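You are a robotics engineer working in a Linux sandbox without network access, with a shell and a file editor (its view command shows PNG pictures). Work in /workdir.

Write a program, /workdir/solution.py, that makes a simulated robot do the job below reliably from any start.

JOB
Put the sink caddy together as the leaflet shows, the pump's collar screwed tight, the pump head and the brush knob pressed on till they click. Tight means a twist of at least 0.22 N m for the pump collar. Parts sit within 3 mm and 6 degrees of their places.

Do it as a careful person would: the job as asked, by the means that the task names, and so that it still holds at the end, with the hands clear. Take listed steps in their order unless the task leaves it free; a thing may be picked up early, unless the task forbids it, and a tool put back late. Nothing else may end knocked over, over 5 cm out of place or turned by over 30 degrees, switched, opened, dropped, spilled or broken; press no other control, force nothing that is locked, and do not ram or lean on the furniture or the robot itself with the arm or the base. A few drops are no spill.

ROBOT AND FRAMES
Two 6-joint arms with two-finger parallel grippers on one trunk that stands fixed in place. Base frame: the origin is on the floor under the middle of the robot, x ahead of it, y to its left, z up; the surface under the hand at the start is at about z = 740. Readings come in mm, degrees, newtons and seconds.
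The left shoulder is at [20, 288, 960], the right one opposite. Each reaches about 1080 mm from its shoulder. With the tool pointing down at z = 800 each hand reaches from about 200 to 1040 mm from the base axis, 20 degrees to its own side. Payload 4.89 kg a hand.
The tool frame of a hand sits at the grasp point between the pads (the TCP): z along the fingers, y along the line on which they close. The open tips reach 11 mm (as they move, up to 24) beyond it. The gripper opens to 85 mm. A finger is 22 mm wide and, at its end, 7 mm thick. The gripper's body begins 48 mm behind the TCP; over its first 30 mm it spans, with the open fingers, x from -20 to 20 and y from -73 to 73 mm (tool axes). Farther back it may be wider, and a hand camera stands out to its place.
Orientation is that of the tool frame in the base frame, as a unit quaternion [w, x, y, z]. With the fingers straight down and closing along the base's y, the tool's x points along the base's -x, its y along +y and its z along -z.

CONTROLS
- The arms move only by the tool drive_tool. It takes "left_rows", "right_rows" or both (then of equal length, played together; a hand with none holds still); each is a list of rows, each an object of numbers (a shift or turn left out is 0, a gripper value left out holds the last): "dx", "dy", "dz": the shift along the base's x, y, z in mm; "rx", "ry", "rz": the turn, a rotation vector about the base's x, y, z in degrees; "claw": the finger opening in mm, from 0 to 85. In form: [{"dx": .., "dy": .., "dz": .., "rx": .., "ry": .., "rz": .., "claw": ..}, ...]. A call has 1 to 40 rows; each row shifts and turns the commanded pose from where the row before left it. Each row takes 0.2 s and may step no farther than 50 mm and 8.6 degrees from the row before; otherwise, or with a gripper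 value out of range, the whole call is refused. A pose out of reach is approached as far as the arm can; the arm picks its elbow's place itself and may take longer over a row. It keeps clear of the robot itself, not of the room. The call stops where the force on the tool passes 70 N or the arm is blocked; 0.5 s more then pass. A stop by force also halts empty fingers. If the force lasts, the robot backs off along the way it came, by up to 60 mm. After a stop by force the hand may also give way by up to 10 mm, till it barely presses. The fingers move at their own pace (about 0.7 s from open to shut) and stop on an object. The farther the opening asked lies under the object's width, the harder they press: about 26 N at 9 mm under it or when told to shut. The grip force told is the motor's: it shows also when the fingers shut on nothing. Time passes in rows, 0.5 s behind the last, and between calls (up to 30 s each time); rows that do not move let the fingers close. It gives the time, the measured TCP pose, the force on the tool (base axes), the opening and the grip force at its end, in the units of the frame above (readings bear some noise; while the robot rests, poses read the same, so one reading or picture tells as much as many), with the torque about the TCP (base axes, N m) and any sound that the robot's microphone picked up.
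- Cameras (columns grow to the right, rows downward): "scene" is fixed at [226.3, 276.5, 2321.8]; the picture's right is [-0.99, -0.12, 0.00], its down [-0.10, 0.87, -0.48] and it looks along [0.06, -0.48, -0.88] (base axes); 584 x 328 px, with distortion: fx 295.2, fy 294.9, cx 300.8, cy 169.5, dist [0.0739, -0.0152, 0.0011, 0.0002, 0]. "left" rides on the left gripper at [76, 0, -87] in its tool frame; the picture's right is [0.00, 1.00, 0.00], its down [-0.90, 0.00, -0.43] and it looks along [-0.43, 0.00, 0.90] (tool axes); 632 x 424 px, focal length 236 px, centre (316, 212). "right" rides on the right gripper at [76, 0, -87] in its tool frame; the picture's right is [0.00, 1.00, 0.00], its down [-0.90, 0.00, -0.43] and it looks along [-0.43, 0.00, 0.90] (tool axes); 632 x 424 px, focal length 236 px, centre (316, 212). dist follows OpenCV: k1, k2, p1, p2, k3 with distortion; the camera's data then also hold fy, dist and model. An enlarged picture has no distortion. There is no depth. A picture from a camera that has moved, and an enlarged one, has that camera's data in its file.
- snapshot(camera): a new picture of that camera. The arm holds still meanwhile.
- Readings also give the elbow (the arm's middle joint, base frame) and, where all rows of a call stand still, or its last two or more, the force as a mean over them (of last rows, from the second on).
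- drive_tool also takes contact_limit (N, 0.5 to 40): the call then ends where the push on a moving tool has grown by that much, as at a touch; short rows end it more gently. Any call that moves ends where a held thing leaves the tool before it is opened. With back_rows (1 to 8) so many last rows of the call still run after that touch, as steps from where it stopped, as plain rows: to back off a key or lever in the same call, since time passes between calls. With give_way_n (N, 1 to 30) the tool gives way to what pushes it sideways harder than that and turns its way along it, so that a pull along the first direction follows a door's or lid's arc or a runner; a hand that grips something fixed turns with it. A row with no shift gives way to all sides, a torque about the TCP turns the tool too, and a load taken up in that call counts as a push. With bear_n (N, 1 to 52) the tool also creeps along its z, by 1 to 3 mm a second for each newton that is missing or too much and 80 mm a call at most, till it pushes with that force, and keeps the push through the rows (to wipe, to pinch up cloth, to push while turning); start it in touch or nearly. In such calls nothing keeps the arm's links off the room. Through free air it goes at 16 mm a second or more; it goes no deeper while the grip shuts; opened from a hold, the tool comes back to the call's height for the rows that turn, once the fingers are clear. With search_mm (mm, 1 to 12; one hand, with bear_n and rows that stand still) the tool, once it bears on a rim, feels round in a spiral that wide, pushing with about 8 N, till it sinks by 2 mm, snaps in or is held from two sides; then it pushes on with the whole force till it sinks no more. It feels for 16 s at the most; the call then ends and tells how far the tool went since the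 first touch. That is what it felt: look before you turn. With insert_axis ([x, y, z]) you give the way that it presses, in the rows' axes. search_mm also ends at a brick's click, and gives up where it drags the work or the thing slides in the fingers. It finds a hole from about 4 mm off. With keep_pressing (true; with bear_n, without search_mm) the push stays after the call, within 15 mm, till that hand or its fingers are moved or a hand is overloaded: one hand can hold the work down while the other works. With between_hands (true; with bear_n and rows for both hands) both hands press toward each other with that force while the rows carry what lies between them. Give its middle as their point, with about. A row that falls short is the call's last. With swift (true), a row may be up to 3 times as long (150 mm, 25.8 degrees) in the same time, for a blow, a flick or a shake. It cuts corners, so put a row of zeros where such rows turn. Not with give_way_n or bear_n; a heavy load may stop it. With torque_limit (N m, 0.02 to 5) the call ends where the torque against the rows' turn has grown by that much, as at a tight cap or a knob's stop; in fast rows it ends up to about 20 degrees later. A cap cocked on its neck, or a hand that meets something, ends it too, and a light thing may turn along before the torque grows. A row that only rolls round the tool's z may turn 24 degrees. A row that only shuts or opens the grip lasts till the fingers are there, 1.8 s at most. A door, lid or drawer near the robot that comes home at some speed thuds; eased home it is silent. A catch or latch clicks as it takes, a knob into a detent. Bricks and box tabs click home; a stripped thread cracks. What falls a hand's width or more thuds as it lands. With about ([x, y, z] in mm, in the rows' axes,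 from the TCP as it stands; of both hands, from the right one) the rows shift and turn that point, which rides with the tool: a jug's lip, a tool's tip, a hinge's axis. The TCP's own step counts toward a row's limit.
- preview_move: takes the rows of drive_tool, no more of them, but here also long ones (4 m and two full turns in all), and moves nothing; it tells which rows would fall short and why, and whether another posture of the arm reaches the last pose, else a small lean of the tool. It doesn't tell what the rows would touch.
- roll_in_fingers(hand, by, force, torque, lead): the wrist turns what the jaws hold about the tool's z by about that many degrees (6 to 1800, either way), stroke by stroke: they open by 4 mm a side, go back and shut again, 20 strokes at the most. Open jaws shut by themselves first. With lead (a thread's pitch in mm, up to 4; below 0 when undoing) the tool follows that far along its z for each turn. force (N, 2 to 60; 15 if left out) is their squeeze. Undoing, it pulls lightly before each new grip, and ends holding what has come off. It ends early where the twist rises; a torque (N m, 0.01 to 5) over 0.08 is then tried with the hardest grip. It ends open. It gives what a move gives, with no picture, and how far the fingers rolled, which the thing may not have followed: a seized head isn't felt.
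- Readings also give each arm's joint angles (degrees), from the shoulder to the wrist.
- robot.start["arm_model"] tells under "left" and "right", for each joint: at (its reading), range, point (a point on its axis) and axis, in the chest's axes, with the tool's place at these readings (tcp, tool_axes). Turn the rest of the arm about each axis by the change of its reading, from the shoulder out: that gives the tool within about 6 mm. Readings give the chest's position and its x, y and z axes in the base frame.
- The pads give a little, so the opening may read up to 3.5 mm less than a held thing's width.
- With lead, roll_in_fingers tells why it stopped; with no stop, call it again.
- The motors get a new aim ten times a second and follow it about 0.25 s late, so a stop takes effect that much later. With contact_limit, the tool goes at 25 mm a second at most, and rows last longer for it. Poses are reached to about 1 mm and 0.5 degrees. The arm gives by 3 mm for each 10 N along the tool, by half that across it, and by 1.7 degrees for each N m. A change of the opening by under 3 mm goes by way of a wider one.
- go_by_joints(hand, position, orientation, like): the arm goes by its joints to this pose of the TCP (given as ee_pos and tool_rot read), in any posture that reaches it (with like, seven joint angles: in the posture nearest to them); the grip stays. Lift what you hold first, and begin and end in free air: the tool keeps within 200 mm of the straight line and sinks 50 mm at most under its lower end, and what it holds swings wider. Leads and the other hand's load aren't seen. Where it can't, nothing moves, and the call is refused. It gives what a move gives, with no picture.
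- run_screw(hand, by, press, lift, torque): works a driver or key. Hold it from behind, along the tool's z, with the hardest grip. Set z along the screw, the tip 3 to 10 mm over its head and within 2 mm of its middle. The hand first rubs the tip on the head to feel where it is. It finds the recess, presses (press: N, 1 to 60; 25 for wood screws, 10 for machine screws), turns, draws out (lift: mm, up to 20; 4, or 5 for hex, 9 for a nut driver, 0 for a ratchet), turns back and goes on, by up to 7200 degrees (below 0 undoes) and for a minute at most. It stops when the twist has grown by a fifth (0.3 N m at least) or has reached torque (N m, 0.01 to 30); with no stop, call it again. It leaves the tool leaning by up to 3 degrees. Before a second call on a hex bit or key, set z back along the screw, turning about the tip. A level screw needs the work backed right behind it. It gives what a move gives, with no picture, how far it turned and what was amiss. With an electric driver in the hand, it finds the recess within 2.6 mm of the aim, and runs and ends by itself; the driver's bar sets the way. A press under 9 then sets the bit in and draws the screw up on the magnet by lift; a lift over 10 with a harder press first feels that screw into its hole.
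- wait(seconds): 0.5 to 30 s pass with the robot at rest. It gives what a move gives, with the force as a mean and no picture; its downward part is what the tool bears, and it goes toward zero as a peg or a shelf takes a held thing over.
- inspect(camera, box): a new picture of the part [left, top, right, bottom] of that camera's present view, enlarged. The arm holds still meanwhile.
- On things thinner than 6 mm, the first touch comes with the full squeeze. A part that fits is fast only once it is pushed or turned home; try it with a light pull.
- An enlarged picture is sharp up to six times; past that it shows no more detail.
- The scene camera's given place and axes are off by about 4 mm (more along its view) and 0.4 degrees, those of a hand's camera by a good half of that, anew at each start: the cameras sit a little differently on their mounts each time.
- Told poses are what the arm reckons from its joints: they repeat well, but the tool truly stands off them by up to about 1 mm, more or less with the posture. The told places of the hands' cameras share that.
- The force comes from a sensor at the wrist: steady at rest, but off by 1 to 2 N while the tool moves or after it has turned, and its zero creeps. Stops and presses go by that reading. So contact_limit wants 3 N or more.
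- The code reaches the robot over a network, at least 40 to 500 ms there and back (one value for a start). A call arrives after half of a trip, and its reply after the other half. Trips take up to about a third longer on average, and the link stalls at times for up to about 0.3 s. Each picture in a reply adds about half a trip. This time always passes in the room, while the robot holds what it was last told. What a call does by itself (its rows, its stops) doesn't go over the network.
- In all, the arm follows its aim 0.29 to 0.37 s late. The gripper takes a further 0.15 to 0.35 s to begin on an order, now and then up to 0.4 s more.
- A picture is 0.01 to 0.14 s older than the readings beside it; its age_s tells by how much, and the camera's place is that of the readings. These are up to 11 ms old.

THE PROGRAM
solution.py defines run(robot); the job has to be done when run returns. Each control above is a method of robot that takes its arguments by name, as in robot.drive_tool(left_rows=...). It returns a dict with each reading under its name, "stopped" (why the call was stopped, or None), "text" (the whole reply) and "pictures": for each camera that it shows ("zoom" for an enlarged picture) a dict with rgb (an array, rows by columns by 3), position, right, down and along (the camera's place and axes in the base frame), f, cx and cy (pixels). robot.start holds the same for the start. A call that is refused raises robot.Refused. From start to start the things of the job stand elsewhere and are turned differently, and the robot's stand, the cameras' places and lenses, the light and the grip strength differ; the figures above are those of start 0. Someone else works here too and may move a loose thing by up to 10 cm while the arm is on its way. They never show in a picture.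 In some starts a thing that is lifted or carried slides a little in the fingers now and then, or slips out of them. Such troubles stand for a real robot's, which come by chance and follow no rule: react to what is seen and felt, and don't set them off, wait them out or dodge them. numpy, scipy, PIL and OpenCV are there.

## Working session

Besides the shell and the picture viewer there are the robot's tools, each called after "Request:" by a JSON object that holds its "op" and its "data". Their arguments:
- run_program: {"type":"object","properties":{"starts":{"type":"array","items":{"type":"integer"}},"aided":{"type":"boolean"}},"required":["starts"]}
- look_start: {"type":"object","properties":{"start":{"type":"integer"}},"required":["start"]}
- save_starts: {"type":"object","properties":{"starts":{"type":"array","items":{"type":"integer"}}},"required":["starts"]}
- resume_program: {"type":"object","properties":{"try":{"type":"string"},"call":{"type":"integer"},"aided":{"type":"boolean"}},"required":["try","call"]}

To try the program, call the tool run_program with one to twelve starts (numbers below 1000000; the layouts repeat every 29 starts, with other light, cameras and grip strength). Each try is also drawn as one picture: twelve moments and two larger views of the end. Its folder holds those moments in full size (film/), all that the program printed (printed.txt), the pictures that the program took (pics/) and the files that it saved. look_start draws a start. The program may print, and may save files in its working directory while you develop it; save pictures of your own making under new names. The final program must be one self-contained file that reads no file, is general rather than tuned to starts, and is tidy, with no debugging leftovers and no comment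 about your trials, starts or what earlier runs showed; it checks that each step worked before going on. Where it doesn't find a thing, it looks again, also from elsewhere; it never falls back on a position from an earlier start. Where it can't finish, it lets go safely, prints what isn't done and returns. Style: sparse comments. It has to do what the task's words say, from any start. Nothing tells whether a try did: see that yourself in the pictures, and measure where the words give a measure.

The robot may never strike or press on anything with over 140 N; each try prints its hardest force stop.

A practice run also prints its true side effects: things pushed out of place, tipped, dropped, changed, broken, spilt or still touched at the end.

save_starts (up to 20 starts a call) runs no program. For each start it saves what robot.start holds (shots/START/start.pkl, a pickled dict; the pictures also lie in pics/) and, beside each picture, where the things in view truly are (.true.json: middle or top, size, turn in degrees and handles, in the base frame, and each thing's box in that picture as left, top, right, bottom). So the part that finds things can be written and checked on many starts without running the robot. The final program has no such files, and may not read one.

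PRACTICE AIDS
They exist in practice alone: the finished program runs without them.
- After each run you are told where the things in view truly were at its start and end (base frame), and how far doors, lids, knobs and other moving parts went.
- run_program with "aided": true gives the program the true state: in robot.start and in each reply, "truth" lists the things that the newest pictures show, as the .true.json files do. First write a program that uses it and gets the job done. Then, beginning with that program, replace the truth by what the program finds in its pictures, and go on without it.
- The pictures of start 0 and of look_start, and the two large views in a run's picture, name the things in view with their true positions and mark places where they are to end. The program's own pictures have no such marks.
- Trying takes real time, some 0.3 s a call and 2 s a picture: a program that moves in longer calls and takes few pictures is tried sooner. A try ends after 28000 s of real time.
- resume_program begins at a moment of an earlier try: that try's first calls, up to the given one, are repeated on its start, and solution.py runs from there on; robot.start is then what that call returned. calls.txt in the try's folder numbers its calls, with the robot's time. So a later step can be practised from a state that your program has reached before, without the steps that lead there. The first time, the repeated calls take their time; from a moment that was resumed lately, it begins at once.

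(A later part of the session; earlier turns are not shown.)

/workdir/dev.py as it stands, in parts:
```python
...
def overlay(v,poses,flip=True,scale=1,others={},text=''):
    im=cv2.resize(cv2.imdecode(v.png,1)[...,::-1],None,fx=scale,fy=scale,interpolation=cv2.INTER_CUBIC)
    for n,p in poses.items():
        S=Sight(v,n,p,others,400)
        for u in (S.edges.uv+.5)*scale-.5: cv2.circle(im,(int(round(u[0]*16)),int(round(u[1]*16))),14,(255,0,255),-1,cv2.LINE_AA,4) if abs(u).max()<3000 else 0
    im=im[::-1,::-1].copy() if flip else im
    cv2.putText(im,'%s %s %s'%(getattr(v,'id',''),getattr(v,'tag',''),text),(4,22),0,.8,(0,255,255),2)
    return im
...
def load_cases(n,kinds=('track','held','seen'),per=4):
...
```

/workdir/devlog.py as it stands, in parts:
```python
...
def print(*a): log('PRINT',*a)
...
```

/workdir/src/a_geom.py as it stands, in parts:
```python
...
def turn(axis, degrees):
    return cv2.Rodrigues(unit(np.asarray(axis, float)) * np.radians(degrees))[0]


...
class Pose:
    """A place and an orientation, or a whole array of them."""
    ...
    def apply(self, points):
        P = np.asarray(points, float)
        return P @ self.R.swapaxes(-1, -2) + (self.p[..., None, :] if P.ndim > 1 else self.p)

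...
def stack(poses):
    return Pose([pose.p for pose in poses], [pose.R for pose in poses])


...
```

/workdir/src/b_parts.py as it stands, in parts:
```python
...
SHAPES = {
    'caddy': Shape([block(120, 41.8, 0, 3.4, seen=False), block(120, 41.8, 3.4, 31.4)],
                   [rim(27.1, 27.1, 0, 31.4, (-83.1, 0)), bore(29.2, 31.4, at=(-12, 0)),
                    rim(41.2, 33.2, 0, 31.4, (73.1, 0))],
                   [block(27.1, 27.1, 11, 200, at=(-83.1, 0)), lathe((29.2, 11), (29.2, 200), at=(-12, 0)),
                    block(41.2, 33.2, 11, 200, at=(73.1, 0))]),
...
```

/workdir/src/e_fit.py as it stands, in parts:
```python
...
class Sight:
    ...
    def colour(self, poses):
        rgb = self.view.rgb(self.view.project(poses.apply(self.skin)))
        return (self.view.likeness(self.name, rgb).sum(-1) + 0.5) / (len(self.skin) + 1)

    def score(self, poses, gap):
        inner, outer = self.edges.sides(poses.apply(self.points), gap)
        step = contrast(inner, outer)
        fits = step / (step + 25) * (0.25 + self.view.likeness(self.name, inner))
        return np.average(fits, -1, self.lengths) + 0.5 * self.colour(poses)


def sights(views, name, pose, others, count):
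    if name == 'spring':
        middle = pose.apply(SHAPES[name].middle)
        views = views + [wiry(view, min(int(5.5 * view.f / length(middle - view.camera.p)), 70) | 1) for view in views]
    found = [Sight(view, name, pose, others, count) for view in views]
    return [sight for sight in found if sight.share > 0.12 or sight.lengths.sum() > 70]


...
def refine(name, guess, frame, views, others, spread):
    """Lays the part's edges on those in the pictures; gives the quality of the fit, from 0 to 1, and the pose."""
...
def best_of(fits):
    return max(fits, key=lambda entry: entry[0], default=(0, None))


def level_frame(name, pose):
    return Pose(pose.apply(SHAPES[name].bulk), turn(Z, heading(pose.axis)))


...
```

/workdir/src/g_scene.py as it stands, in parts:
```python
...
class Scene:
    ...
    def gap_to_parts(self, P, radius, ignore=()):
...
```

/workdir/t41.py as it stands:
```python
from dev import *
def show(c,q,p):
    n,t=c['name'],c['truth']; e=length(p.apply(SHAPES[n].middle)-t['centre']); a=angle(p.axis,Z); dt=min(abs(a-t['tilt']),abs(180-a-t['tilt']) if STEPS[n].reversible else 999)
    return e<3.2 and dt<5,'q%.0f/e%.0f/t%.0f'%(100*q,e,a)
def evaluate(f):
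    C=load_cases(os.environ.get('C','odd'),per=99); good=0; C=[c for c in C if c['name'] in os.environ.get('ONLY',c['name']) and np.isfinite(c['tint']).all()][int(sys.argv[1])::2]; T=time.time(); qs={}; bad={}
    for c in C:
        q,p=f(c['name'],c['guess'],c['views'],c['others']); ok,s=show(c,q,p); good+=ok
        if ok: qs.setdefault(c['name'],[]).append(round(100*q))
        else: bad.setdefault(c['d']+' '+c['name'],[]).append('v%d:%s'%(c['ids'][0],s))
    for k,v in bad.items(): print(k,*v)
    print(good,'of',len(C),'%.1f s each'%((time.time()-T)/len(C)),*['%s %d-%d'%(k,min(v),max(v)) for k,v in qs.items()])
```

```bash
cd /workdir && cat > t43.py <<'E'
from t41 import *
C=[c for c in load_cases('odd',per=99) if (c['d'],c['name']) in (('040_298','collar'),('040_295','knob'),('040_291','cup'))]
ims=[]
for c in C:
    n,t=c['name'],c['truth']
    F=[]
    for y in range(0,360,10):
        R=turn(Z,y)@turn(Y,t['tilt']); g=Pose(np.array(t['centre'])-R@SHAPES[n].middle,R)
        F.append(refine(n,g,level_frame(n,g),c['views'],c['others'],(2,2,1,0,1,6)))
    q,p=best_of(F); S=sights(c['views'],n,p,c['others'],80); S0=sights(c['views'],n,c['p'],c['others'],80)
    sc=Scene(); sc.poses=c['others']
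    print(n,c['ids'],'true q%.2f'%q,'colour',np.round([s.colour(p) for s in S],2),'score %.2f'%np.mean([s.score(stack([p]),1)[0] for s in S]),'pen %.1f'%np.quantile(sc.gap_to_parts(p.apply(SHAPES[n].skin),0,[n]),.04),'| wrong q%.2f'%c['q'],np.round([s.colour(c['p']) for s in S0],2),'score %.2f'%np.mean([s.score(stack([c['p']]),1)[0] for s in S0]))
    if c['ids'][0] in(271,487,183): ims+=[cv2.resize(overlay(v,{n:p},others=c['others']),(442,297)) for v in c['views']]
cv2.imwrite('o.png',np.vstack([np.hstack(ims[k::2]) for k in (0,1)]))
E
OMP_NUM_THREADS=1 python t43.py
```

```text
cup [487, 488] true q0.68 colour [0.62 0.82] score 0.96 pen 0.2 | wrong q0.62 [0.59 0.83] score 0.93
cup [494, 495] true q0.54 colour [0.5  0.48] score 0.65 pen 30.0 | wrong q0.62 [0.53 0.48] score 0.67
knob [271, 272] true q0.41 colour [0.75 0.83] score 1.07 pen 9.3 | wrong q0.46 [0.72 0.81] score 1.07
knob [307, 308] true q0.52 colour [0.75 0.82] score 1.16 pen 9.5 | wrong q0.48 [0.72 0.84] score 1.11
knob [340, 341] true q0.53 colour [0.88 0.85] score 1.17 pen 9.7 | wrong q0.62 [0.82 0.87] score 1.16
collar [125, 126] true q0.55 colour [0.38 0.48] score 0.68 pen 2.8 | wrong q0.30 [0.51 0.57] score 0.71
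collar [126, 127] true q0.58 colour [0.47 0.52] score 0.78 pen 2.5 | wrong q0.53 [0.7  0.64] score 0.75
collar [154, 155] true q0.67 colour [0.53 0.4 ] score 0.61 pen 2.9 | wrong q0.29 [0.67 0.61] score 0.73
collar [155, 156] true q0.59 colour [0.4  0.45] score 0.61 pen 3.0 | wrong q0.33 [0.5  0.73] score 0.73
collar [183, 184] true q0.62 colour [0.41 0.5 ] score 0.62 pen 3.0 | wrong q0.41 [0.68 0.6 ] score 0.75
collar [209, 210] true q0.63 colour [0.65 0.44] score 0.72 pen 3.1 | wrong q0.46 [0.75 0.55] score 0.75
collar [238, 239] true q0.47 colour [0.47 0.46] score 0.64 pen 4.8 | wrong q0.44 [0.69 0.57] score 0.68
collar [267, 268] true q0.64 colour [0.57 0.49] score 0.72 pen 6.0 | wrong q0.41 [0.73 0.62] score 0.76
collar [291, 292] true q0.65 colour [0.48 0.56] score 0.59 pen 4.8 | wrong q0.41 [0.64 0.64] score 0.87
collar [318, 319] true q0.63 colour [0.51 0.46] score 0.55 pen 4.9 | wrong q0.46 [0.65 0.67] score 0.69
```

View /workdir/o.png

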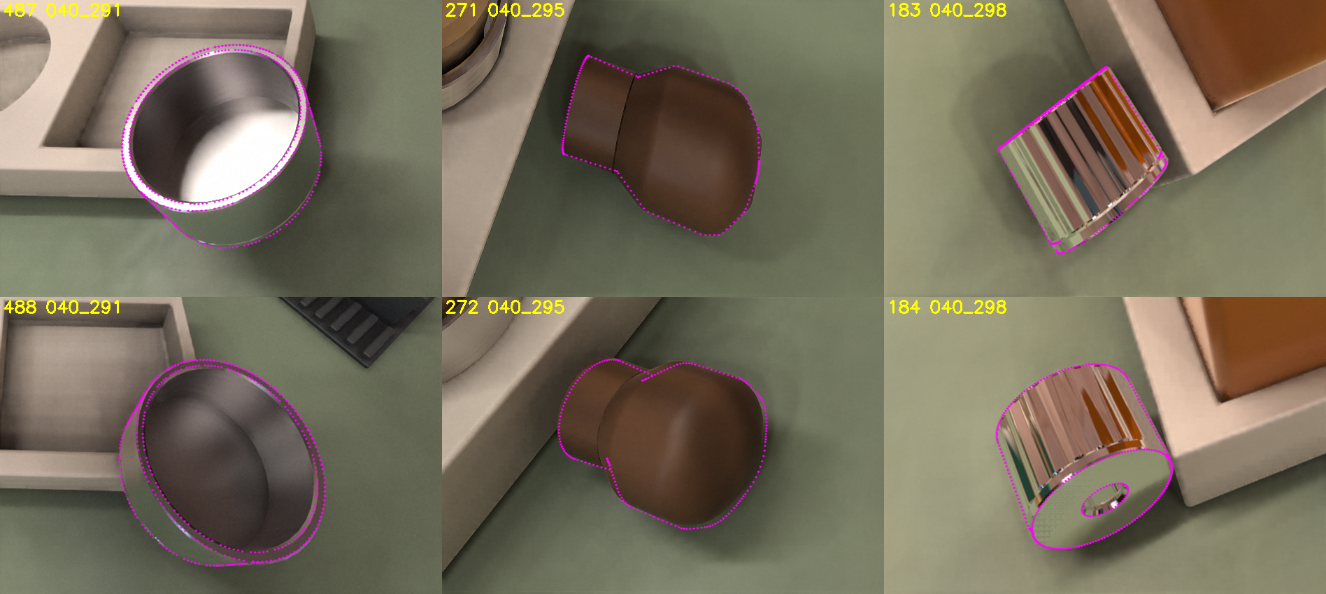

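```bash
cd /workdir && ls && wc -l src/*.py && cat build.sh && cat t42.py && cat t41.py
```

```text
__pycache__
a0.txt
a1.txt
build.sh
cal.pkl
cal.py
cal2.py
cases
cases.py
collect.py
dev.py
devlog.py
e1.py
e2.py
e3.py
e4.py
ed.py
explib.py
fail10.pkl
fail11.pkl
fail2.pkl
fail3.pkl
fail32.pkl
fail4.pkl
fail5.pkl
fail6.pkl
fail7.pkl
fail8.pkl
fail9.pkl
final_038.py
lg.sh
lib0.py
mock.py
mont.py
mounts.pkl
o.png
o1.png
o1.txt
o2.png
o2.txt
o3.png
odd.py
ortho.py
par.sh
pics
ref.pkl
runs
shots
sm.sh
solution.py
src
src_v1
st.sh
start0
sub.py
sv.py
t1.py
t10.py
t11.py
t12.py
t13.py
t14.py
t15.py
t16.py
t17.py
t18.py
t19.py
t2.py
t20.py
t21.py
t22.py
t23.py
t24.py
t25.py
t26.py
t27.py
t28.py
t29.py
t3.py
t30.py
t31.py
t32.py
t33.py
t34.py
t35.py
t36.py
t37.py
t38.py
t39.py
t4.py
t40.py
t41.py
t42.py
t43.py
t5.py
t6.py
t7.py
t8.py
t9.py
tr.py
truthpose.py
unused.py
view
x1.py
x2.py
xdrop.py
  217 src/a_geom.py
   82 src/b_parts.py
   51 src/c_hand.py
  176 src/d_view.py
  164 src/e_fit.py
  146 src/f_arm.py
  106 src/g_scene.py
   79 src/g_scene2.py
  214 src/h_plan.py
  513 src/j_job.py
 1748 total
#!/bin/sh
cd /workdir; if [ "$1" = final ]; then cat src/*.py > solution.py; else cat src/*.py devlog.py $1 > solution.py; fi; python -m py_compile solution.py
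from t41 import *
def yaws(name,R,step):
    return range(0,360 if lying(R) else STEPS[name].period or 1,step)
def pen(name,pose,others):
    s=Scene(); s.poses=others; return np.quantile(s.gap_to_parts(pose.apply(SHAPES[name].skin),0,[name]),0.04)
def tumbled(name,pose,views,others):
    shape=SHAPES[name]; middle=pose.apply(shape.bulk); found=[track(name,pose,views,others)]
    if found[0][0]>0.72: return found[0]
    reach=float(os.environ.get('R',9))+shape.radius/4
    for R in STEPS[name].rests:
        ys=yaws(name,R,30)
        for part in np.array_split(ys,min(len(ys),int(os.environ.get('P',1)))):
            found.append(fit(name,[resting(name,turn(Z,y)@R,middle) for y in part],views,others,(reach,reach,1,0,2*lying(R),17*(len(ys)>1))))
    found=[(q*(pen(name,p,others)>-2),p) for q,p in found]
    return best_of(found)
evaluate(tumbled)
from dev import *
def show(c,q,p):
    n,t=c['name'],c['truth']; e=length(p.apply(SHAPES[n].middle)-t['centre']); a=angle(p.axis,Z); dt=min(abs(a-t['tilt']),abs(180-a-t['tilt']) if STEPS[n].reversible else 999)
    return e<3.2 and dt<5,'q%.0f/e%.0f/t%.0f'%(100*q,e,a)
def evaluate(f):
    C=load_cases(os.environ.get('C','odd'),per=99); good=0; C=[c for c in C if c['name'] in os.environ.get('ONLY',c['name']) and np.isfinite(c['tint']).all()][int(sys.argv[1])::2]; T=time.time(); qs={}; bad={}
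    for c in C:
        q,p=f(c['name'],c['guess'],c['views'],c['others']); ok,s=show(c,q,p); good+=ok
        if ok: qs.setdefault(c['name'],[]).append(round(100*q))
        else: bad.setdefault(c['d']+' '+c['name'],[]).append('v%d:%s'%(c['ids'][0],s))
    for k,v in bad.items(): print(k,*v)
    print(good,'of',len(C),'%.1f s each'%((time.time()-T)/len(C)),*['%s %d-%d'%(k,min(v),max(v)) for k,v in qs.items()])
```

```bash
cd /workdir && cat src/e_fit.py && cat src/g_scene2.py
```

```text
# ---------------------------------------------------------------- fitting a part to pictures

def thinned(items, count):
    return items[np.linspace(0, len(items) - 1, min(count, len(items))).astype(int)]


def in_sight(view, P, name, others):
    shown = view.shows(P)
    for other, pose in {**others, **view.held}.items():
        if other != name and shown.any():
            shown[shown] = ~SHAPES[other].hides(pose.local(P[shown]), pose.local(view.camera.p))
    return shown


@lru_cache(8)
def wiry(view, size):
    """The view, repainted white where it has detail finer than size pixels: a coil then looks solid."""
    disc = cv2.getStructuringElement(cv2.MORPH_ELLIPSE, (size, size))
    high, low = (cv2.morphologyEx(view.image, way, disc) / np.float32(256) for way in (cv2.MORPH_CLOSE, cv2.MORPH_OPEN))
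    detail = contrast(high, low)
    detail = cv2.GaussianBlur(np.clip((detail - 1.5 * np.median(detail)) / 60, 0, 1), (0, 0), size / 25)
    painted = copy(view)
    painted.image = np.uint16(256 * ([100, 112, 100] + detail[..., None] * [60, 48, 60]))
    painted.reference = tints(np.float32([100, 112, 100]))
    return painted


class Sight:
    """What one picture should show of a part in a given pose: edges, and points of its skin."""

    def __init__(self, view, name, pose, others, count):
        shape = SHAPES[name]
        self.view, self.name = view, name
        index, skin = shape.visible_edges(pose.local(view.camera.p)), thinned(shape.skin, 48)
        full = shape.lengths[index].sum()
        index = thinned(index, count)
        shown = in_sight(view, pose.apply(np.r_[shape.points[index], skin]), name, others)
        self.lengths = (shape.lengths[index] * full / shape.lengths[index].sum())[shown[:len(index)]]
        self.share = self.lengths.sum() / max(full, 1)
        self.skin, index = skin[shown[len(index):]], index[shown[:len(index)]]
        self.points = shape.points[index]
        self.edges = Edges(view, pose.apply(self.points), shape.tangents[index] @ pose.R.T,
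                           shape.normals[index].sum(1) @ pose.R.T)

    def colour(self, poses):
        rgb = self.view.rgb(self.view.project(poses.apply(self.skin)))
        return (self.view.likeness(self.name, rgb).sum(-1) + 0.5) / (len(self.skin) + 1)

    def score(self, poses, gap):
        inner, outer = self.edges.sides(poses.apply(self.points), gap)
        step = contrast(inner, outer)
        fits = step / (step + 25) * (0.25 + self.view.likeness(self.name, inner))
        return np.average(fits, -1, self.lengths) + 0.5 * self.colour(poses)


def sights(views, name, pose, others, count):
    if name == 'spring':
        middle = pose.apply(SHAPES[name].middle)
        views = views + [wiry(view, min(int(5.5 * view.f / length(middle - view.camera.p)), 70) | 1) for view in views]
    found = [Sight(view, name, pose, others, count) for view in views]
    return [sight for sight in found if sight.share > 0.12 or sight.lengths.sum() > 70]


def search(name, pose, frame, views, others, spread, scales):
    """The best of many poses scattered round a guess, in ever narrower rounds."""
    seen, best = sights(views, name, pose, others, 80), 0
    for scale in scales if seen else ():
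        poses = nudged(pose, SCATTER * spread * scale, frame)
        gap = np.clip(scale * spread[0] / 4, 0.8, 1.2 + SHAPES[name].radius / 30)
        scores = np.average([sight.score(poses, gap) for sight in seen], 0, [sight.share for sight in seen])
        best, pose, frame = scores.max(), poses[scores.argmax()], poses[scores.argmax()] @ pose.inv() @ frame
    return best, pose, frame


def refine(name, guess, frame, views, others, spread):
    """Lays the part's edges on those in the pictures; gives the quality of the fit, from 0 to 1, and the pose."""
    total, pose = np.zeros(6), guess
    for reach in (2.8, 1.4):
        seen = sights(views, name, pose, others, 300)
        if not seen:
            return 0, guess
        terms = [sight.edges.terms(frame, reach, sight.lengths / 20) for sight in seen]
        move, support = settle(*map(np.concatenate, zip(*terms)), np.divide(spread, 2), total, reach)
        total += move
        pose = nudged(guess, total, frame)
    enough = [0.14, 0.5] if name == 'spring' else [0.5]
    colours = np.reshape([sight.colour(pose) for sight in seen], (len(enough), -1))
    return support * min(*colours.mean(1) / enough, 1), pose


def best_of(fits):
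    return max(fits, key=lambda entry: entry[0], default=(0, None))


def level_frame(name, pose):
    return Pose(pose.apply(SHAPES[name].bulk), turn(Z, heading(pose.axis)))


def fit(name, guesses, views, others, spread, frame=None):
    """Quality and pose of a part that lies off one of the guesses by at most spread: three shifts, three turns."""
    spread = np.array(spread, float)
    found = [(0, guess, level_frame(name, guess) if frame is None else frame) for guess in guesses]
    for keep, scales in ((None, [1]), (4, [0.6, 0.35]), (2, [0.25, 0.12])):
        found = sorted(found, key=lambda entry: -entry[0])[:keep]
        found = [search(name, pose, axes, views, others, spread, scales) for _, pose, axes in found]
    return best_of(refine(name, pose, axes, views, others, spread) for _, pose, axes in found)


def lowest(name, pose):
    return pose.apply(SHAPES[name].corners)[:, 2].min()


def lying(R):
    return abs(R[2, 2]) < 0.99


def flipped(name):
    return Pose(SHAPES[name].height * Z, turn(Y, 180))


def track(name, pose, views, others):
    """Fits a resting part anew; a tilt or a wider move has to fit clearly better to be believed."""
    upright = not lying(pose.R)
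    if upright:
        pose = pose.turned(align(pose.axis, np.sign(pose.axis[2]) * Z), pose.apply(SHAPES[name].bulk))
    pitch, yaw = 0 if upright else 4, 0 if upright and name in STEPS and not STEPS[name].period else 5
    on_table = lowest(name, pose) < TABLE + 6
    ways_up = [pose, pose @ flipped(name)] if on_table and name in ('collar', 'cup') else [pose]
    quality, pose = best_of(fit(name, [guess], views, others, (4, 4, 2, 0, pitch, yaw)) for guess in ways_up)
    for spread in ((11, 11, 11, 0, 2 * pitch, 3 * yaw), (4, 4, 4, 14, 14, yaw)):
        if quality < 0.72:
            better, other = fit(name, [pose], views, others, spread)
            if better > quality + 0.08:
                quality, pose = better, other
    return quality, pose + max(TABLE - lowest(name, pose), 0) * Z


def track_held(name, pose, view, others, bumped=False):
    """Fits a part in the fingers, where it may have slid down or, above all after a bump, swung."""
    frame = view.tool.back(8 - tip_reach(view.opening))
    roll = 10 if name == 'head' else 0.4
    rock = 0.4 + roll * (1 - abs(frame.axis @ pose.axis))
    firm = refine(name, pose, frame, [view], others, (1, 0.8, 0.7, rock, 0.4, roll))
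    plumb = Pose(frame.p, align(frame.axis, -Z) @ frame.R)
    loose = [refine(name, firm[1], frame, [view], others, (3, 0.8, 3, 2, 5, max(roll, 2))),
             fit(name, [pose + -d * Z for d in range(-4, 20, 4)], [view], others, (0.8, 0.8, 3, 0.6, 0.6, roll), plumb),
             fit(name, [pose], [view], others, (8, 0.8, 10, 2, 16, max(roll, 2)), frame)]

    def doubt(slid):
        way = slid.apply(SHAPES[name].skin) - pose.apply(SHAPES[name].skin)
        return 0.04 + min(length(way - 0.9 * way.mean(0) * Z).mean(), 7) * (0.022 if bumped else 0.055)

    return best_of([firm] + [(quality - doubt(slid), slid) for quality, slid in loose])


def coil_shows(barrel, view):
    """By how much a ring at the height of the spring's top is brighter than the barrel's bore on either side."""
    shifts = np.arange(-2, 2.1, 0.25)
    rings = np.array([bore(r, 88)[:, 0] for r in (5, 4, 6)]) + lattice(shifts, shifts, 0)[:, None, None]
    rings = rings[:, :, ~SHAPES['barrel'].hides(bore(5.5, 88)[:, 0], barrel.local(view.camera.p))]
    coil, inner, outer = tints(view.rgb(view.project(barrel.apply(rings))))[..., 2].sum(2).T / max(rings.shape[2], 1)
    return (coil - np.maximum(inner, outer)).max()


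def resting(name, R, middle, level=TABLE):
    """The pose in which a part, so turned, rests on that level with its middle over the given point."""
    shape = SHAPES[name]
    p = middle - R @ shape.bulk
    return Pose((p[0], p[1], level - (shape.corners @ R[2]).min()), R)


def best_views(views, name, pose, others):
    """Up to four views that show a place well, and from different sides."""
    P, chosen = pose.apply(thinned(SHAPES[name].skin, 12)), []
    value = {view: in_sight(view, P, name, others).mean() / length(view.camera.p - pose.p) for view in views}
    while len(chosen) < 4 and max(value.values()) > 1 / 1500:
        chosen.append(max(value, key=value.get))
        for view in views:
            value[view] *= min(angle(view.camera.p - pose.p, chosen[-1].camera.p - pose.p) / 30, 1)
    return chosen


def colour_evidence(view, name, others):
    """At half size: where a picture has the part's colour, and where it shows neither the hand nor another part;
    and the same two for a part that lies apart, which has the table round it."""
    rgb = view.rgb(view.pixels(2))
    valid, clear = view.unhidden.copy(), view.unhidden.copy()
    for other, pose in others.items():
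        inside = view.cover(pose.apply(SHAPES[other].corners)) > 0
        if inside.any():
            valid[inside], clear[inside] = valid[inside] * (1 - view.likeness(other, rgb[inside])), 0
    like, strange = view.likeness(name, rgb), 1 - view.likeness('table', rgb)
    return np.uint8(np.dstack([like * clear, clear, like * valid, valid])), np.uint8(strange * clear)


def sightings(scene, name, views, expected):
    """Fits of a part to the spots that have its colour, in rounds from the usual ways to rest to the odd ones."""
    shape, step = SHAPES[name], STEPS.get(name)
    others = {other: pose for other, pose in scene.poses.items() if other != name}
    evidence = {view: colour_evidence(view, name, others) for view in views}
    table, kit = GROUND[scene.inland > 0], np.mean([MID_REACH] + [pose.p for pose in others.values()], 0)
    axes = [np.arange(table[:, k].min(), table[:, k].max(), 4) for k in (0, 1)]
    rests = step.rests if step else [np.eye(3)]

    def summed(layer, P, among):
        return sum(np.float32(sample(evidence[view][layer], view.project(P) / 2)) for view in among)

    for (rise, apart), R in product(((0, True), (22, False), (0, False), (10, False), (32, False)), rests):
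        extent = np.ptp(shape.corners @ R.T, axis=0)
        P = lattice(*axes, TABLE + rise + 0.7 * extent[2]).reshape(len(axes[0]), -1, 3)
        sums = summed(0, P, views)
        value = sums[..., 0] / (sums[..., 1] + 200) if apart else sums[..., 2] / (sums[..., 3] + 200)
        value *= scene.gap_to_parts(P, 2, [name]) > 0
        value -= ndimage.grey_opening(value, int(extent[:2].min() / 2.6) + 4)
        value = ndimage.gaussian_filter(value, np.sqrt(extent[0] * extent[1]) / 14)
        value *= (cell_of(P, scene.inland) > 12) & (length(abs(P) - abs(ARM_BASE)) < REACH + 340)
        if not apart:
            value *= scene.gap_to_parts(P * [1, 1, 0] + (TABLE + rise - 6) * Z, 0, [name]) < min(shape.radius, 25)
        clutter = ndimage.gaussian_filter(summed(1, P, views) / (sums[..., 1] + 200), 5 + shape.radius / 4)
        value *= (value > 0.04) * (1 - clutter) ** 3 / (1 + (length(P - kit) / 480) ** 6)
        peaks = (value == ndimage.maximum_filter(value, 5)) & (value > 0)
        period = 360 if lying(R) or not step else step.period
        reach, loose = 3 + shape.radius / 4, 1.0 * (not apart)
        spread = reach, reach, 0.5 + 6 * loose, 0, (2 + 16 * loose) * lying(R), 17 * (period > 0)
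        found = []
        for spot in P[peaks][np.argsort(-value[peaks])[:7]]:
            guesses = [resting(name, turn(Z, yaw) @ R, spot, TABLE + rise) for yaw in range(0, period or 1, 30)]
            seen_from = best_views(views, name, guesses[0], others)
            quality, pose = fit(name, guesses, seen_from, others, spread)
            if not step:
                turns = [pose @ Pose(R=turn(Z, yaw)) for yaw in range(0, 360, 90)]
                quality, pose = best_of(fit(name, [guess], seen_from, others, spread) for guess in turns)
            skin = pose.apply(shape.skin)
            if quality and np.quantile(scene.gap_to_parts(skin, 0, [name]), 0.15) > -2:
                unexplained = summed(0, skin, seen_from)[:, 3].mean() / 255 / max(len(seen_from), 2)
                quality *= scene.apart(name, pose, seen_from) * np.interp(unexplained, (0, 0.5, 0.7), (0.3, 0.88, 1))
                quality -= 0.05 * (not apart or R is not rests[0]) + max(length(pose.p - kit) - 550, 0) / 1000
                found.append((quality - 0.07 * (expected is not None and length(pose.p - expected.p) > 160), pose))
                if found[-1][0] > 0.6:
                    break
        yield found
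```

```bash
cd /workdir && cat src/j_job.py | head -290
```

```text
# ---------------------------------------------------------------- the job

# Places and leans of the right hand from which the table is surveyed; the left hand's are their mirror images.
SURVEY = ((490, -130, 15), (650, -110, 16), (800, -110, 25), (800, -350, 25), (650, -350, 16), (500, -360, 15))
SURVEY_SHIFTS = ((0, 0, 0), (-60, 50, -30), (-15, -60, 25))
SURVEY_BOXES = {-1: (20, 25, 350, 246), 1: (282, 25, 612, 246)}
FINDING_ORDER = 'caddy rack fin bottle brush knob grid head seal piston cup barrel collar spring'.split()
IN_RACK = {'fin': Pose((25, -30, 22)), 'barrel': Pose((25, 30, 22))}
HOPS = [0 * X] + [way * r * turn(Z, a) @ X for r, step in ((1.1, 60), (2.2, 36))
                  for a in range(0, 180, step) for way in (1, -1)]
PITCH, THREAD, NUDGE, TWIST = 3, 9, 1.5, 0.3
TRIES = 9


def credible(name, quality):
    return quality > (0.27 if name == 'spring' else 0.36)


class Job:
    def __init__(self, robot):
        self.robot = robot
        self.arms = [Arm(robot, 'left'), Arm(robot, 'right')]
        self.scene = Scene()
        self.poses = self.scene.poses
        self.done, self.fastened, self.mirages = [], set(), []
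        self.shifts, self.tries, self.regrips = cycle(SURVEY_SHIFTS), Counter(), Counter()
        self.origin = self.fresh = None

    # ------------------------------------------------------------ moving

    def use(self, arm):
        if arm is not self.arm:
            self.park(self.arm)
            self.arm, self.fresh = arm, None

    def use_nearer(self, name):
        self.use(self.arms[int(self.poses[name].p[1] < 0)])

    def park(self, arm):
        self.travel(Pose(np.array([390, -440, 1060]) * arm.mirror, turn(Y, -15) @ DOWN), arm)

    def travel(self, goal, arm=None):
        arm = arm or self.arm
        route = plan_route(self.scene, arm, goal)
        if route is None:
            raise Trouble(f'no clear way for the {arm.side} hand')
        arm.follow(route, 20 if arm.holding else 45)

    def rise(self, room):
        """Lifts the hand until it, and what it holds, has that much room."""
        arm = self.arm
        tools = arm.pose + np.arange(0, 160, 4)[:, None] * Z
        left = arm.posture(tools)[0]
        gap = np.where(left > min(left[0], 0) - 6, clearance(self.scene, arm, tools), -np.inf)
        arm.move(tools[np.minimum(gap, room).argmax()], 7)

    def withdraw(self):
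        arm = self.arm
        arm.let_go(arm.opening + RELEASE)
        tools = stack([arm.pose.back(d) for d in range(0, STAND_OFF + 1, 10)])
        gap = clearance(self.scene, arm, tools)
        arm.move(tools[np.cumprod(gap > min(gap[0], 0) - 3).sum() - 1], 8)
        self.rise(20)
        arm.set_fingers(OPEN)

    # ------------------------------------------------------------ looking

    def survey(self):
        views, shift = [], next(self.shifts)
        for arm in sorted(self.arms, key=lambda arm: arm is not self.arm):
            self.use(arm)
            own = []
            for x, y, lean in SURVEY:
                places = np.linspace((x, y, 1045), (x - 100, y, 1085), 5) + shift
                tools = Pose(places * arm.mirror, turn(Y, -lean) @ DOWN)
                tools = tools[(clearance(self.scene, arm, tools) > 15) & (arm.posture(tools)[0] > 0)]
                boxes = [box for side, box in SURVEY_BOXES.items()
                         if cell_of(places[0] * arm.mirror + (120, 110 * side, 0), self.scene.inland) > -60]
                if boxes and len(tools):
                    self.travel(tools[0])
                    if arm.calibration < 0.88:
                        arm.calibrate()
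                    own += [arm.view(arm.picture(box)) for box in boxes]
            tints_seen = [view.table_tint for view in own if view.table_tint is not None]
            arm.table_tint = np.median(tints_seen, 0) if tints_seen else None
            for view in own:
                view.camera = view.tool @ arm.mount
            views += own
        return views

    def find(self, name, views, expected):
        """The likeliest pose of a thing in the survey's pictures; places that were disproved count for less."""
        def rated(fits):
            return [(quality - 0.3 * self.disproved(name, pose), pose) for quality, pose in fits if quality > 0.35]

        def near(guess):
            quality, pose = track(name, guess, best_views(views, name, guess, self.poses), self.poses)
            return quality * (lowest(name, pose) > guess.p[2] - 4), pose

        found, astray = [], self.tries[name] > 1
        if name in IN_RACK and 'rack' in self.poses:
            usual = self.poses['rack'] @ IN_RACK[name]
            found += [(0.4, usual), near(usual)]
        if astray and STEPS[name].parent in self.poses:
            found += [(0.36, self.seat(name))] + ([] if name == 'spring' else [near(self.seat(name))])
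        found, rounds = rated(found), sightings(self.scene, name, views, expected)
        while best_of(found)[0] < (0.68 if astray else 0.55) and (fits := next(rounds, None)) is not None:
            found += rated(fits)
        return best_of(found)[1]

    def in_place(self, name, views, others):
        pose = others[name]
        seen_from = best_views(views, name, pose, others)
        quality, now = refine(name, pose, level_frame(name, pose), seen_from, others, (2, 2, 1, 0, 0, 1))
        return quality > 0.5 and length(now.p - pose.p) < 3

    def take_stock(self):
        """Looks over the whole table and finds every thing that is not where it was last seen."""
        views = self.survey()
        before = dict(self.poses)
        for name in before:
            if name not in self.done and not self.in_place(name, views, before):
                del self.poses[name]
        if 'caddy' not in self.poses:
            for name in self.done:
                del self.poses[name]
        for name in FINDING_ORDER:
            if name in ('caddy', 'brush'):
                self.scene.map(views)
            pose = None if name in self.poses else self.find(name, views, before.get(name))
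            if name == 'caddy' and name not in self.poses and name in before:
                move = Pose() if pose is None else pose @ before[name].inv()
                self.poses.update({seated: move @ before[seated] for seated in (name, *self.done)})
            if pose is not None:
                self.poses[name] = pose
        self.scene.map(views)

    def look(self, name, earlier, slant=30):
        for tool in viewpoints(self.scene, self.arm, name, earlier, slant):
            route = plan_route(self.scene, self.arm, tool)
            if route is not None:
                self.arm.follow(route)
                return self.arm.view_of(self.poses[name].apply(SHAPES[name].skin), 16)
        raise Trouble(f'cannot get a view of the {name}')

    def disproved(self, name, pose):
        return sum(other == name and length(place - pose.p) < 12 for other, place in self.mirages)

    def forget(self, name):
        """Gives up the place of a thing; a fitted part, which may have moved with the caddy, gets a second chance."""
        self.mirages.append((name, self.poses[name].p))
        if name in self.done and self.disproved(name, self.poses[name]) > 1:
            self.done.remove(name)
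        if name not in self.done and (name != 'caddy' or not self.done):
            del self.poses[name]

    def measure(self, name):
        """Takes close pictures of a thing from several sides and fits its pose to them."""
        views = [self.look(name, [])]
        for _ in range(2):
            views.append(self.look(name, views))
            quality, pose = track(name, self.poses[name], views[-2:], self.poses)
            if credible(name, quality * self.scene.apart(name, pose, views[-2:])):
                self.poses[name], self.fresh = pose, name
                return views[-2:]
        self.forget(name)
        raise Trouble(f'the {name} is not where it was')

    def look_at_held(self, around=np.zeros((0, 3)), bumped=False):
        arm, name = self.arm, self.arm.holding
        view = arm.view_of(np.r_[(arm.pose @ arm.in_hand).apply(SHAPES[name].skin), around], 10)
        quality, pose = track_held(name, view.tool @ arm.in_hand, view, self.poses, bumped)
        if quality > 0.2:
            arm.in_hand = view.tool.inv() @ pose
        view.held = {name: view.tool @ arm.in_hand}
        return view

    def shift_seen(self, name, view):
        """How far one picture shows a thing off its known place; None if it is not about there."""
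        pose = self.poses[name]
        if not sights([view], name, pose, self.poses, 300):
            return np.zeros(3)
        quality, now = refine(name, pose, level_frame(name, pose), [view], self.poses, (3, 3, 0.2, 0, 0, 0))
        return now.p - pose.p if credible(name, quality + 0.08) and length(now.p - pose.p) < 3 else None

    # ------------------------------------------------------------ carrying

    def take(self, name, start, grasp):
        arm, tool = self.arm, start.tool[grasp]
        arm.set_fingers(start.opening[grasp])
        self.travel(tool.back(STAND_OFF))
        if self.shift_seen(name, arm.view_of(self.poses[name].apply(SHAPES[name].skin), 16)) is None:
            raise Trouble(f'the {name} has moved')
        if arm.feel(tool, 6, 3) and length(arm.pose.p - tool.p) > 2.5:
            raise Trouble(f'the hand met something on its way to the {name}')
        if length(arm.pose.p - tool.p) > 0.8:
            arm.move(tool)
        in_hand = arm.pose.inv() @ start.part[grasp]
        arm.grip(name, start.width[grasp])
        arm.in_hand = in_hand + ((tool.inv() @ start.part[grasp]).p - in_hand.p) * Y
        self.origin = start.part[grasp]
        self.regrips[name] += self.sits(name, 3)

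    def lower(self, target, entry, slack, beyond):
        """Lowers the held part to within slack of the target, feeling for the way in where it is stopped."""
        arm = self.arm
        height, deepest, hops = entry + 4, np.inf, []
        centre = shift = np.zeros(3)
        for count in range(26):
            tool = target @ arm.in_hand.inv() + shift
            if arm.posture(stack([tool, tool + height * Z]))[0].min() < -10:
                raise Trouble(f'the {arm.holding} has swung too far in the fingers')
            arm.move_exactly(tool + height * Z)
            touched = arm.feel(tool + -beyond * Z, 8.5 if count and entry else 4)
            left = arm.pose.p[2] - tool.p[2]
            if not touched or left < slack:
                return
            arm.move(arm.pose + 2.5 * Z)
            if count % 5 == 0:
                self.look_at_held(bumped=True)
            height = (arm.pose @ arm.in_hand).p[2] - target.p[2]
            if left < deepest - 2:
                deepest, centre, hops = left, shift, HOPS[:None if entry else 1]
            if not hops:
                break
            shift = centre + turn(Z, target.yaw) @ hops.pop(0)
        raise Trouble(f'the {arm.holding} does not go in')

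    def set_down(self, target, entry=0):
        self.travel(target @ self.arm.in_hand.inv() + (entry + HOVER) * Z)
        self.look_at_held()
        self.lower(target, entry, 14, 1.5)
        self.leave()

    def leave(self):
        arm = self.arm
        if arm.holding:
            self.poses[arm.holding] = arm.pose @ arm.in_hand
        self.withdraw()

    # ------------------------------------------------------------ fitting

    def mooring(self, name):
        return FAST[name] if name in self.fastened else (STEPS[name].parent, STEPS[name].seat)

    def level(self, name):
        parent, place = self.mooring(name)
        return place[2] + (self.level(parent) if parent in STEPS else TABLE)

    def seat(self, name):
        parent, place = self.mooring(name)
        x, y, _ = self.poses[parent].apply(place)
        return Pose((x, y, self.level(name)), turn(Z, self.poses['grid' if name == 'fin' else 'caddy'].yaw))

    def insert(self, name, target, drop):
        arm, step = self.arm, STEPS[name]
        self.travel(target @ arm.in_hand.inv() + (step.entry + HOVER) * Z)
        mouth = self.poses[step.parent].apply(SHAPES[step.parent].skin)
        distance = length(mouth - self.seat(name).p - step.entry * Z)
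        view = self.look_at_held(mouth[distance < distance.min() + (65 if step.parent == 'caddy' else 40)])
        shift = self.shift_seen(step.parent, view)
        if shift is None and self.shift_seen('caddy', view) is None:
            raise Trouble('the caddy has moved')
        if shift is not None:
            target += shift / 2
        if self.scene.gap(*arm.balls(target @ arm.in_hand.inv() + drop * Z, arm.opening)).min() < -4:
            raise Trouble(f'the {name} has slid too far in the fingers')
        arm.sounds.clear()
        if step.snaps:
            self.lower(target, step.entry, step.entry - 2.3, 0)
            self.press(target)
        else:
            slack = 4.5 if name == 'collar' else max(0.35 * step.entry - drop, 4.5)
            self.lower(target + drop * Z, step.entry - drop, slack, 0 if drop else 1.5)
        self.poses[name] = arm.pose @ arm.in_hand + -drop * Z
        if name == 'collar':
            self.screw()
        self.withdraw()

    def press(self, target):
        """Presses the held part ever harder until it clicks, then fully home, and centres it within its play."""
        arm, forces = self.arm, [13, 18, 25]
        home = arm.pose + (target.p - (arm.pose @ arm.in_hand).p) * Z

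        def push(force):
            arm.feel(home + -force * Z, force, 0.8)
            arm.move(arm.pose + 0.5 * Z)
```

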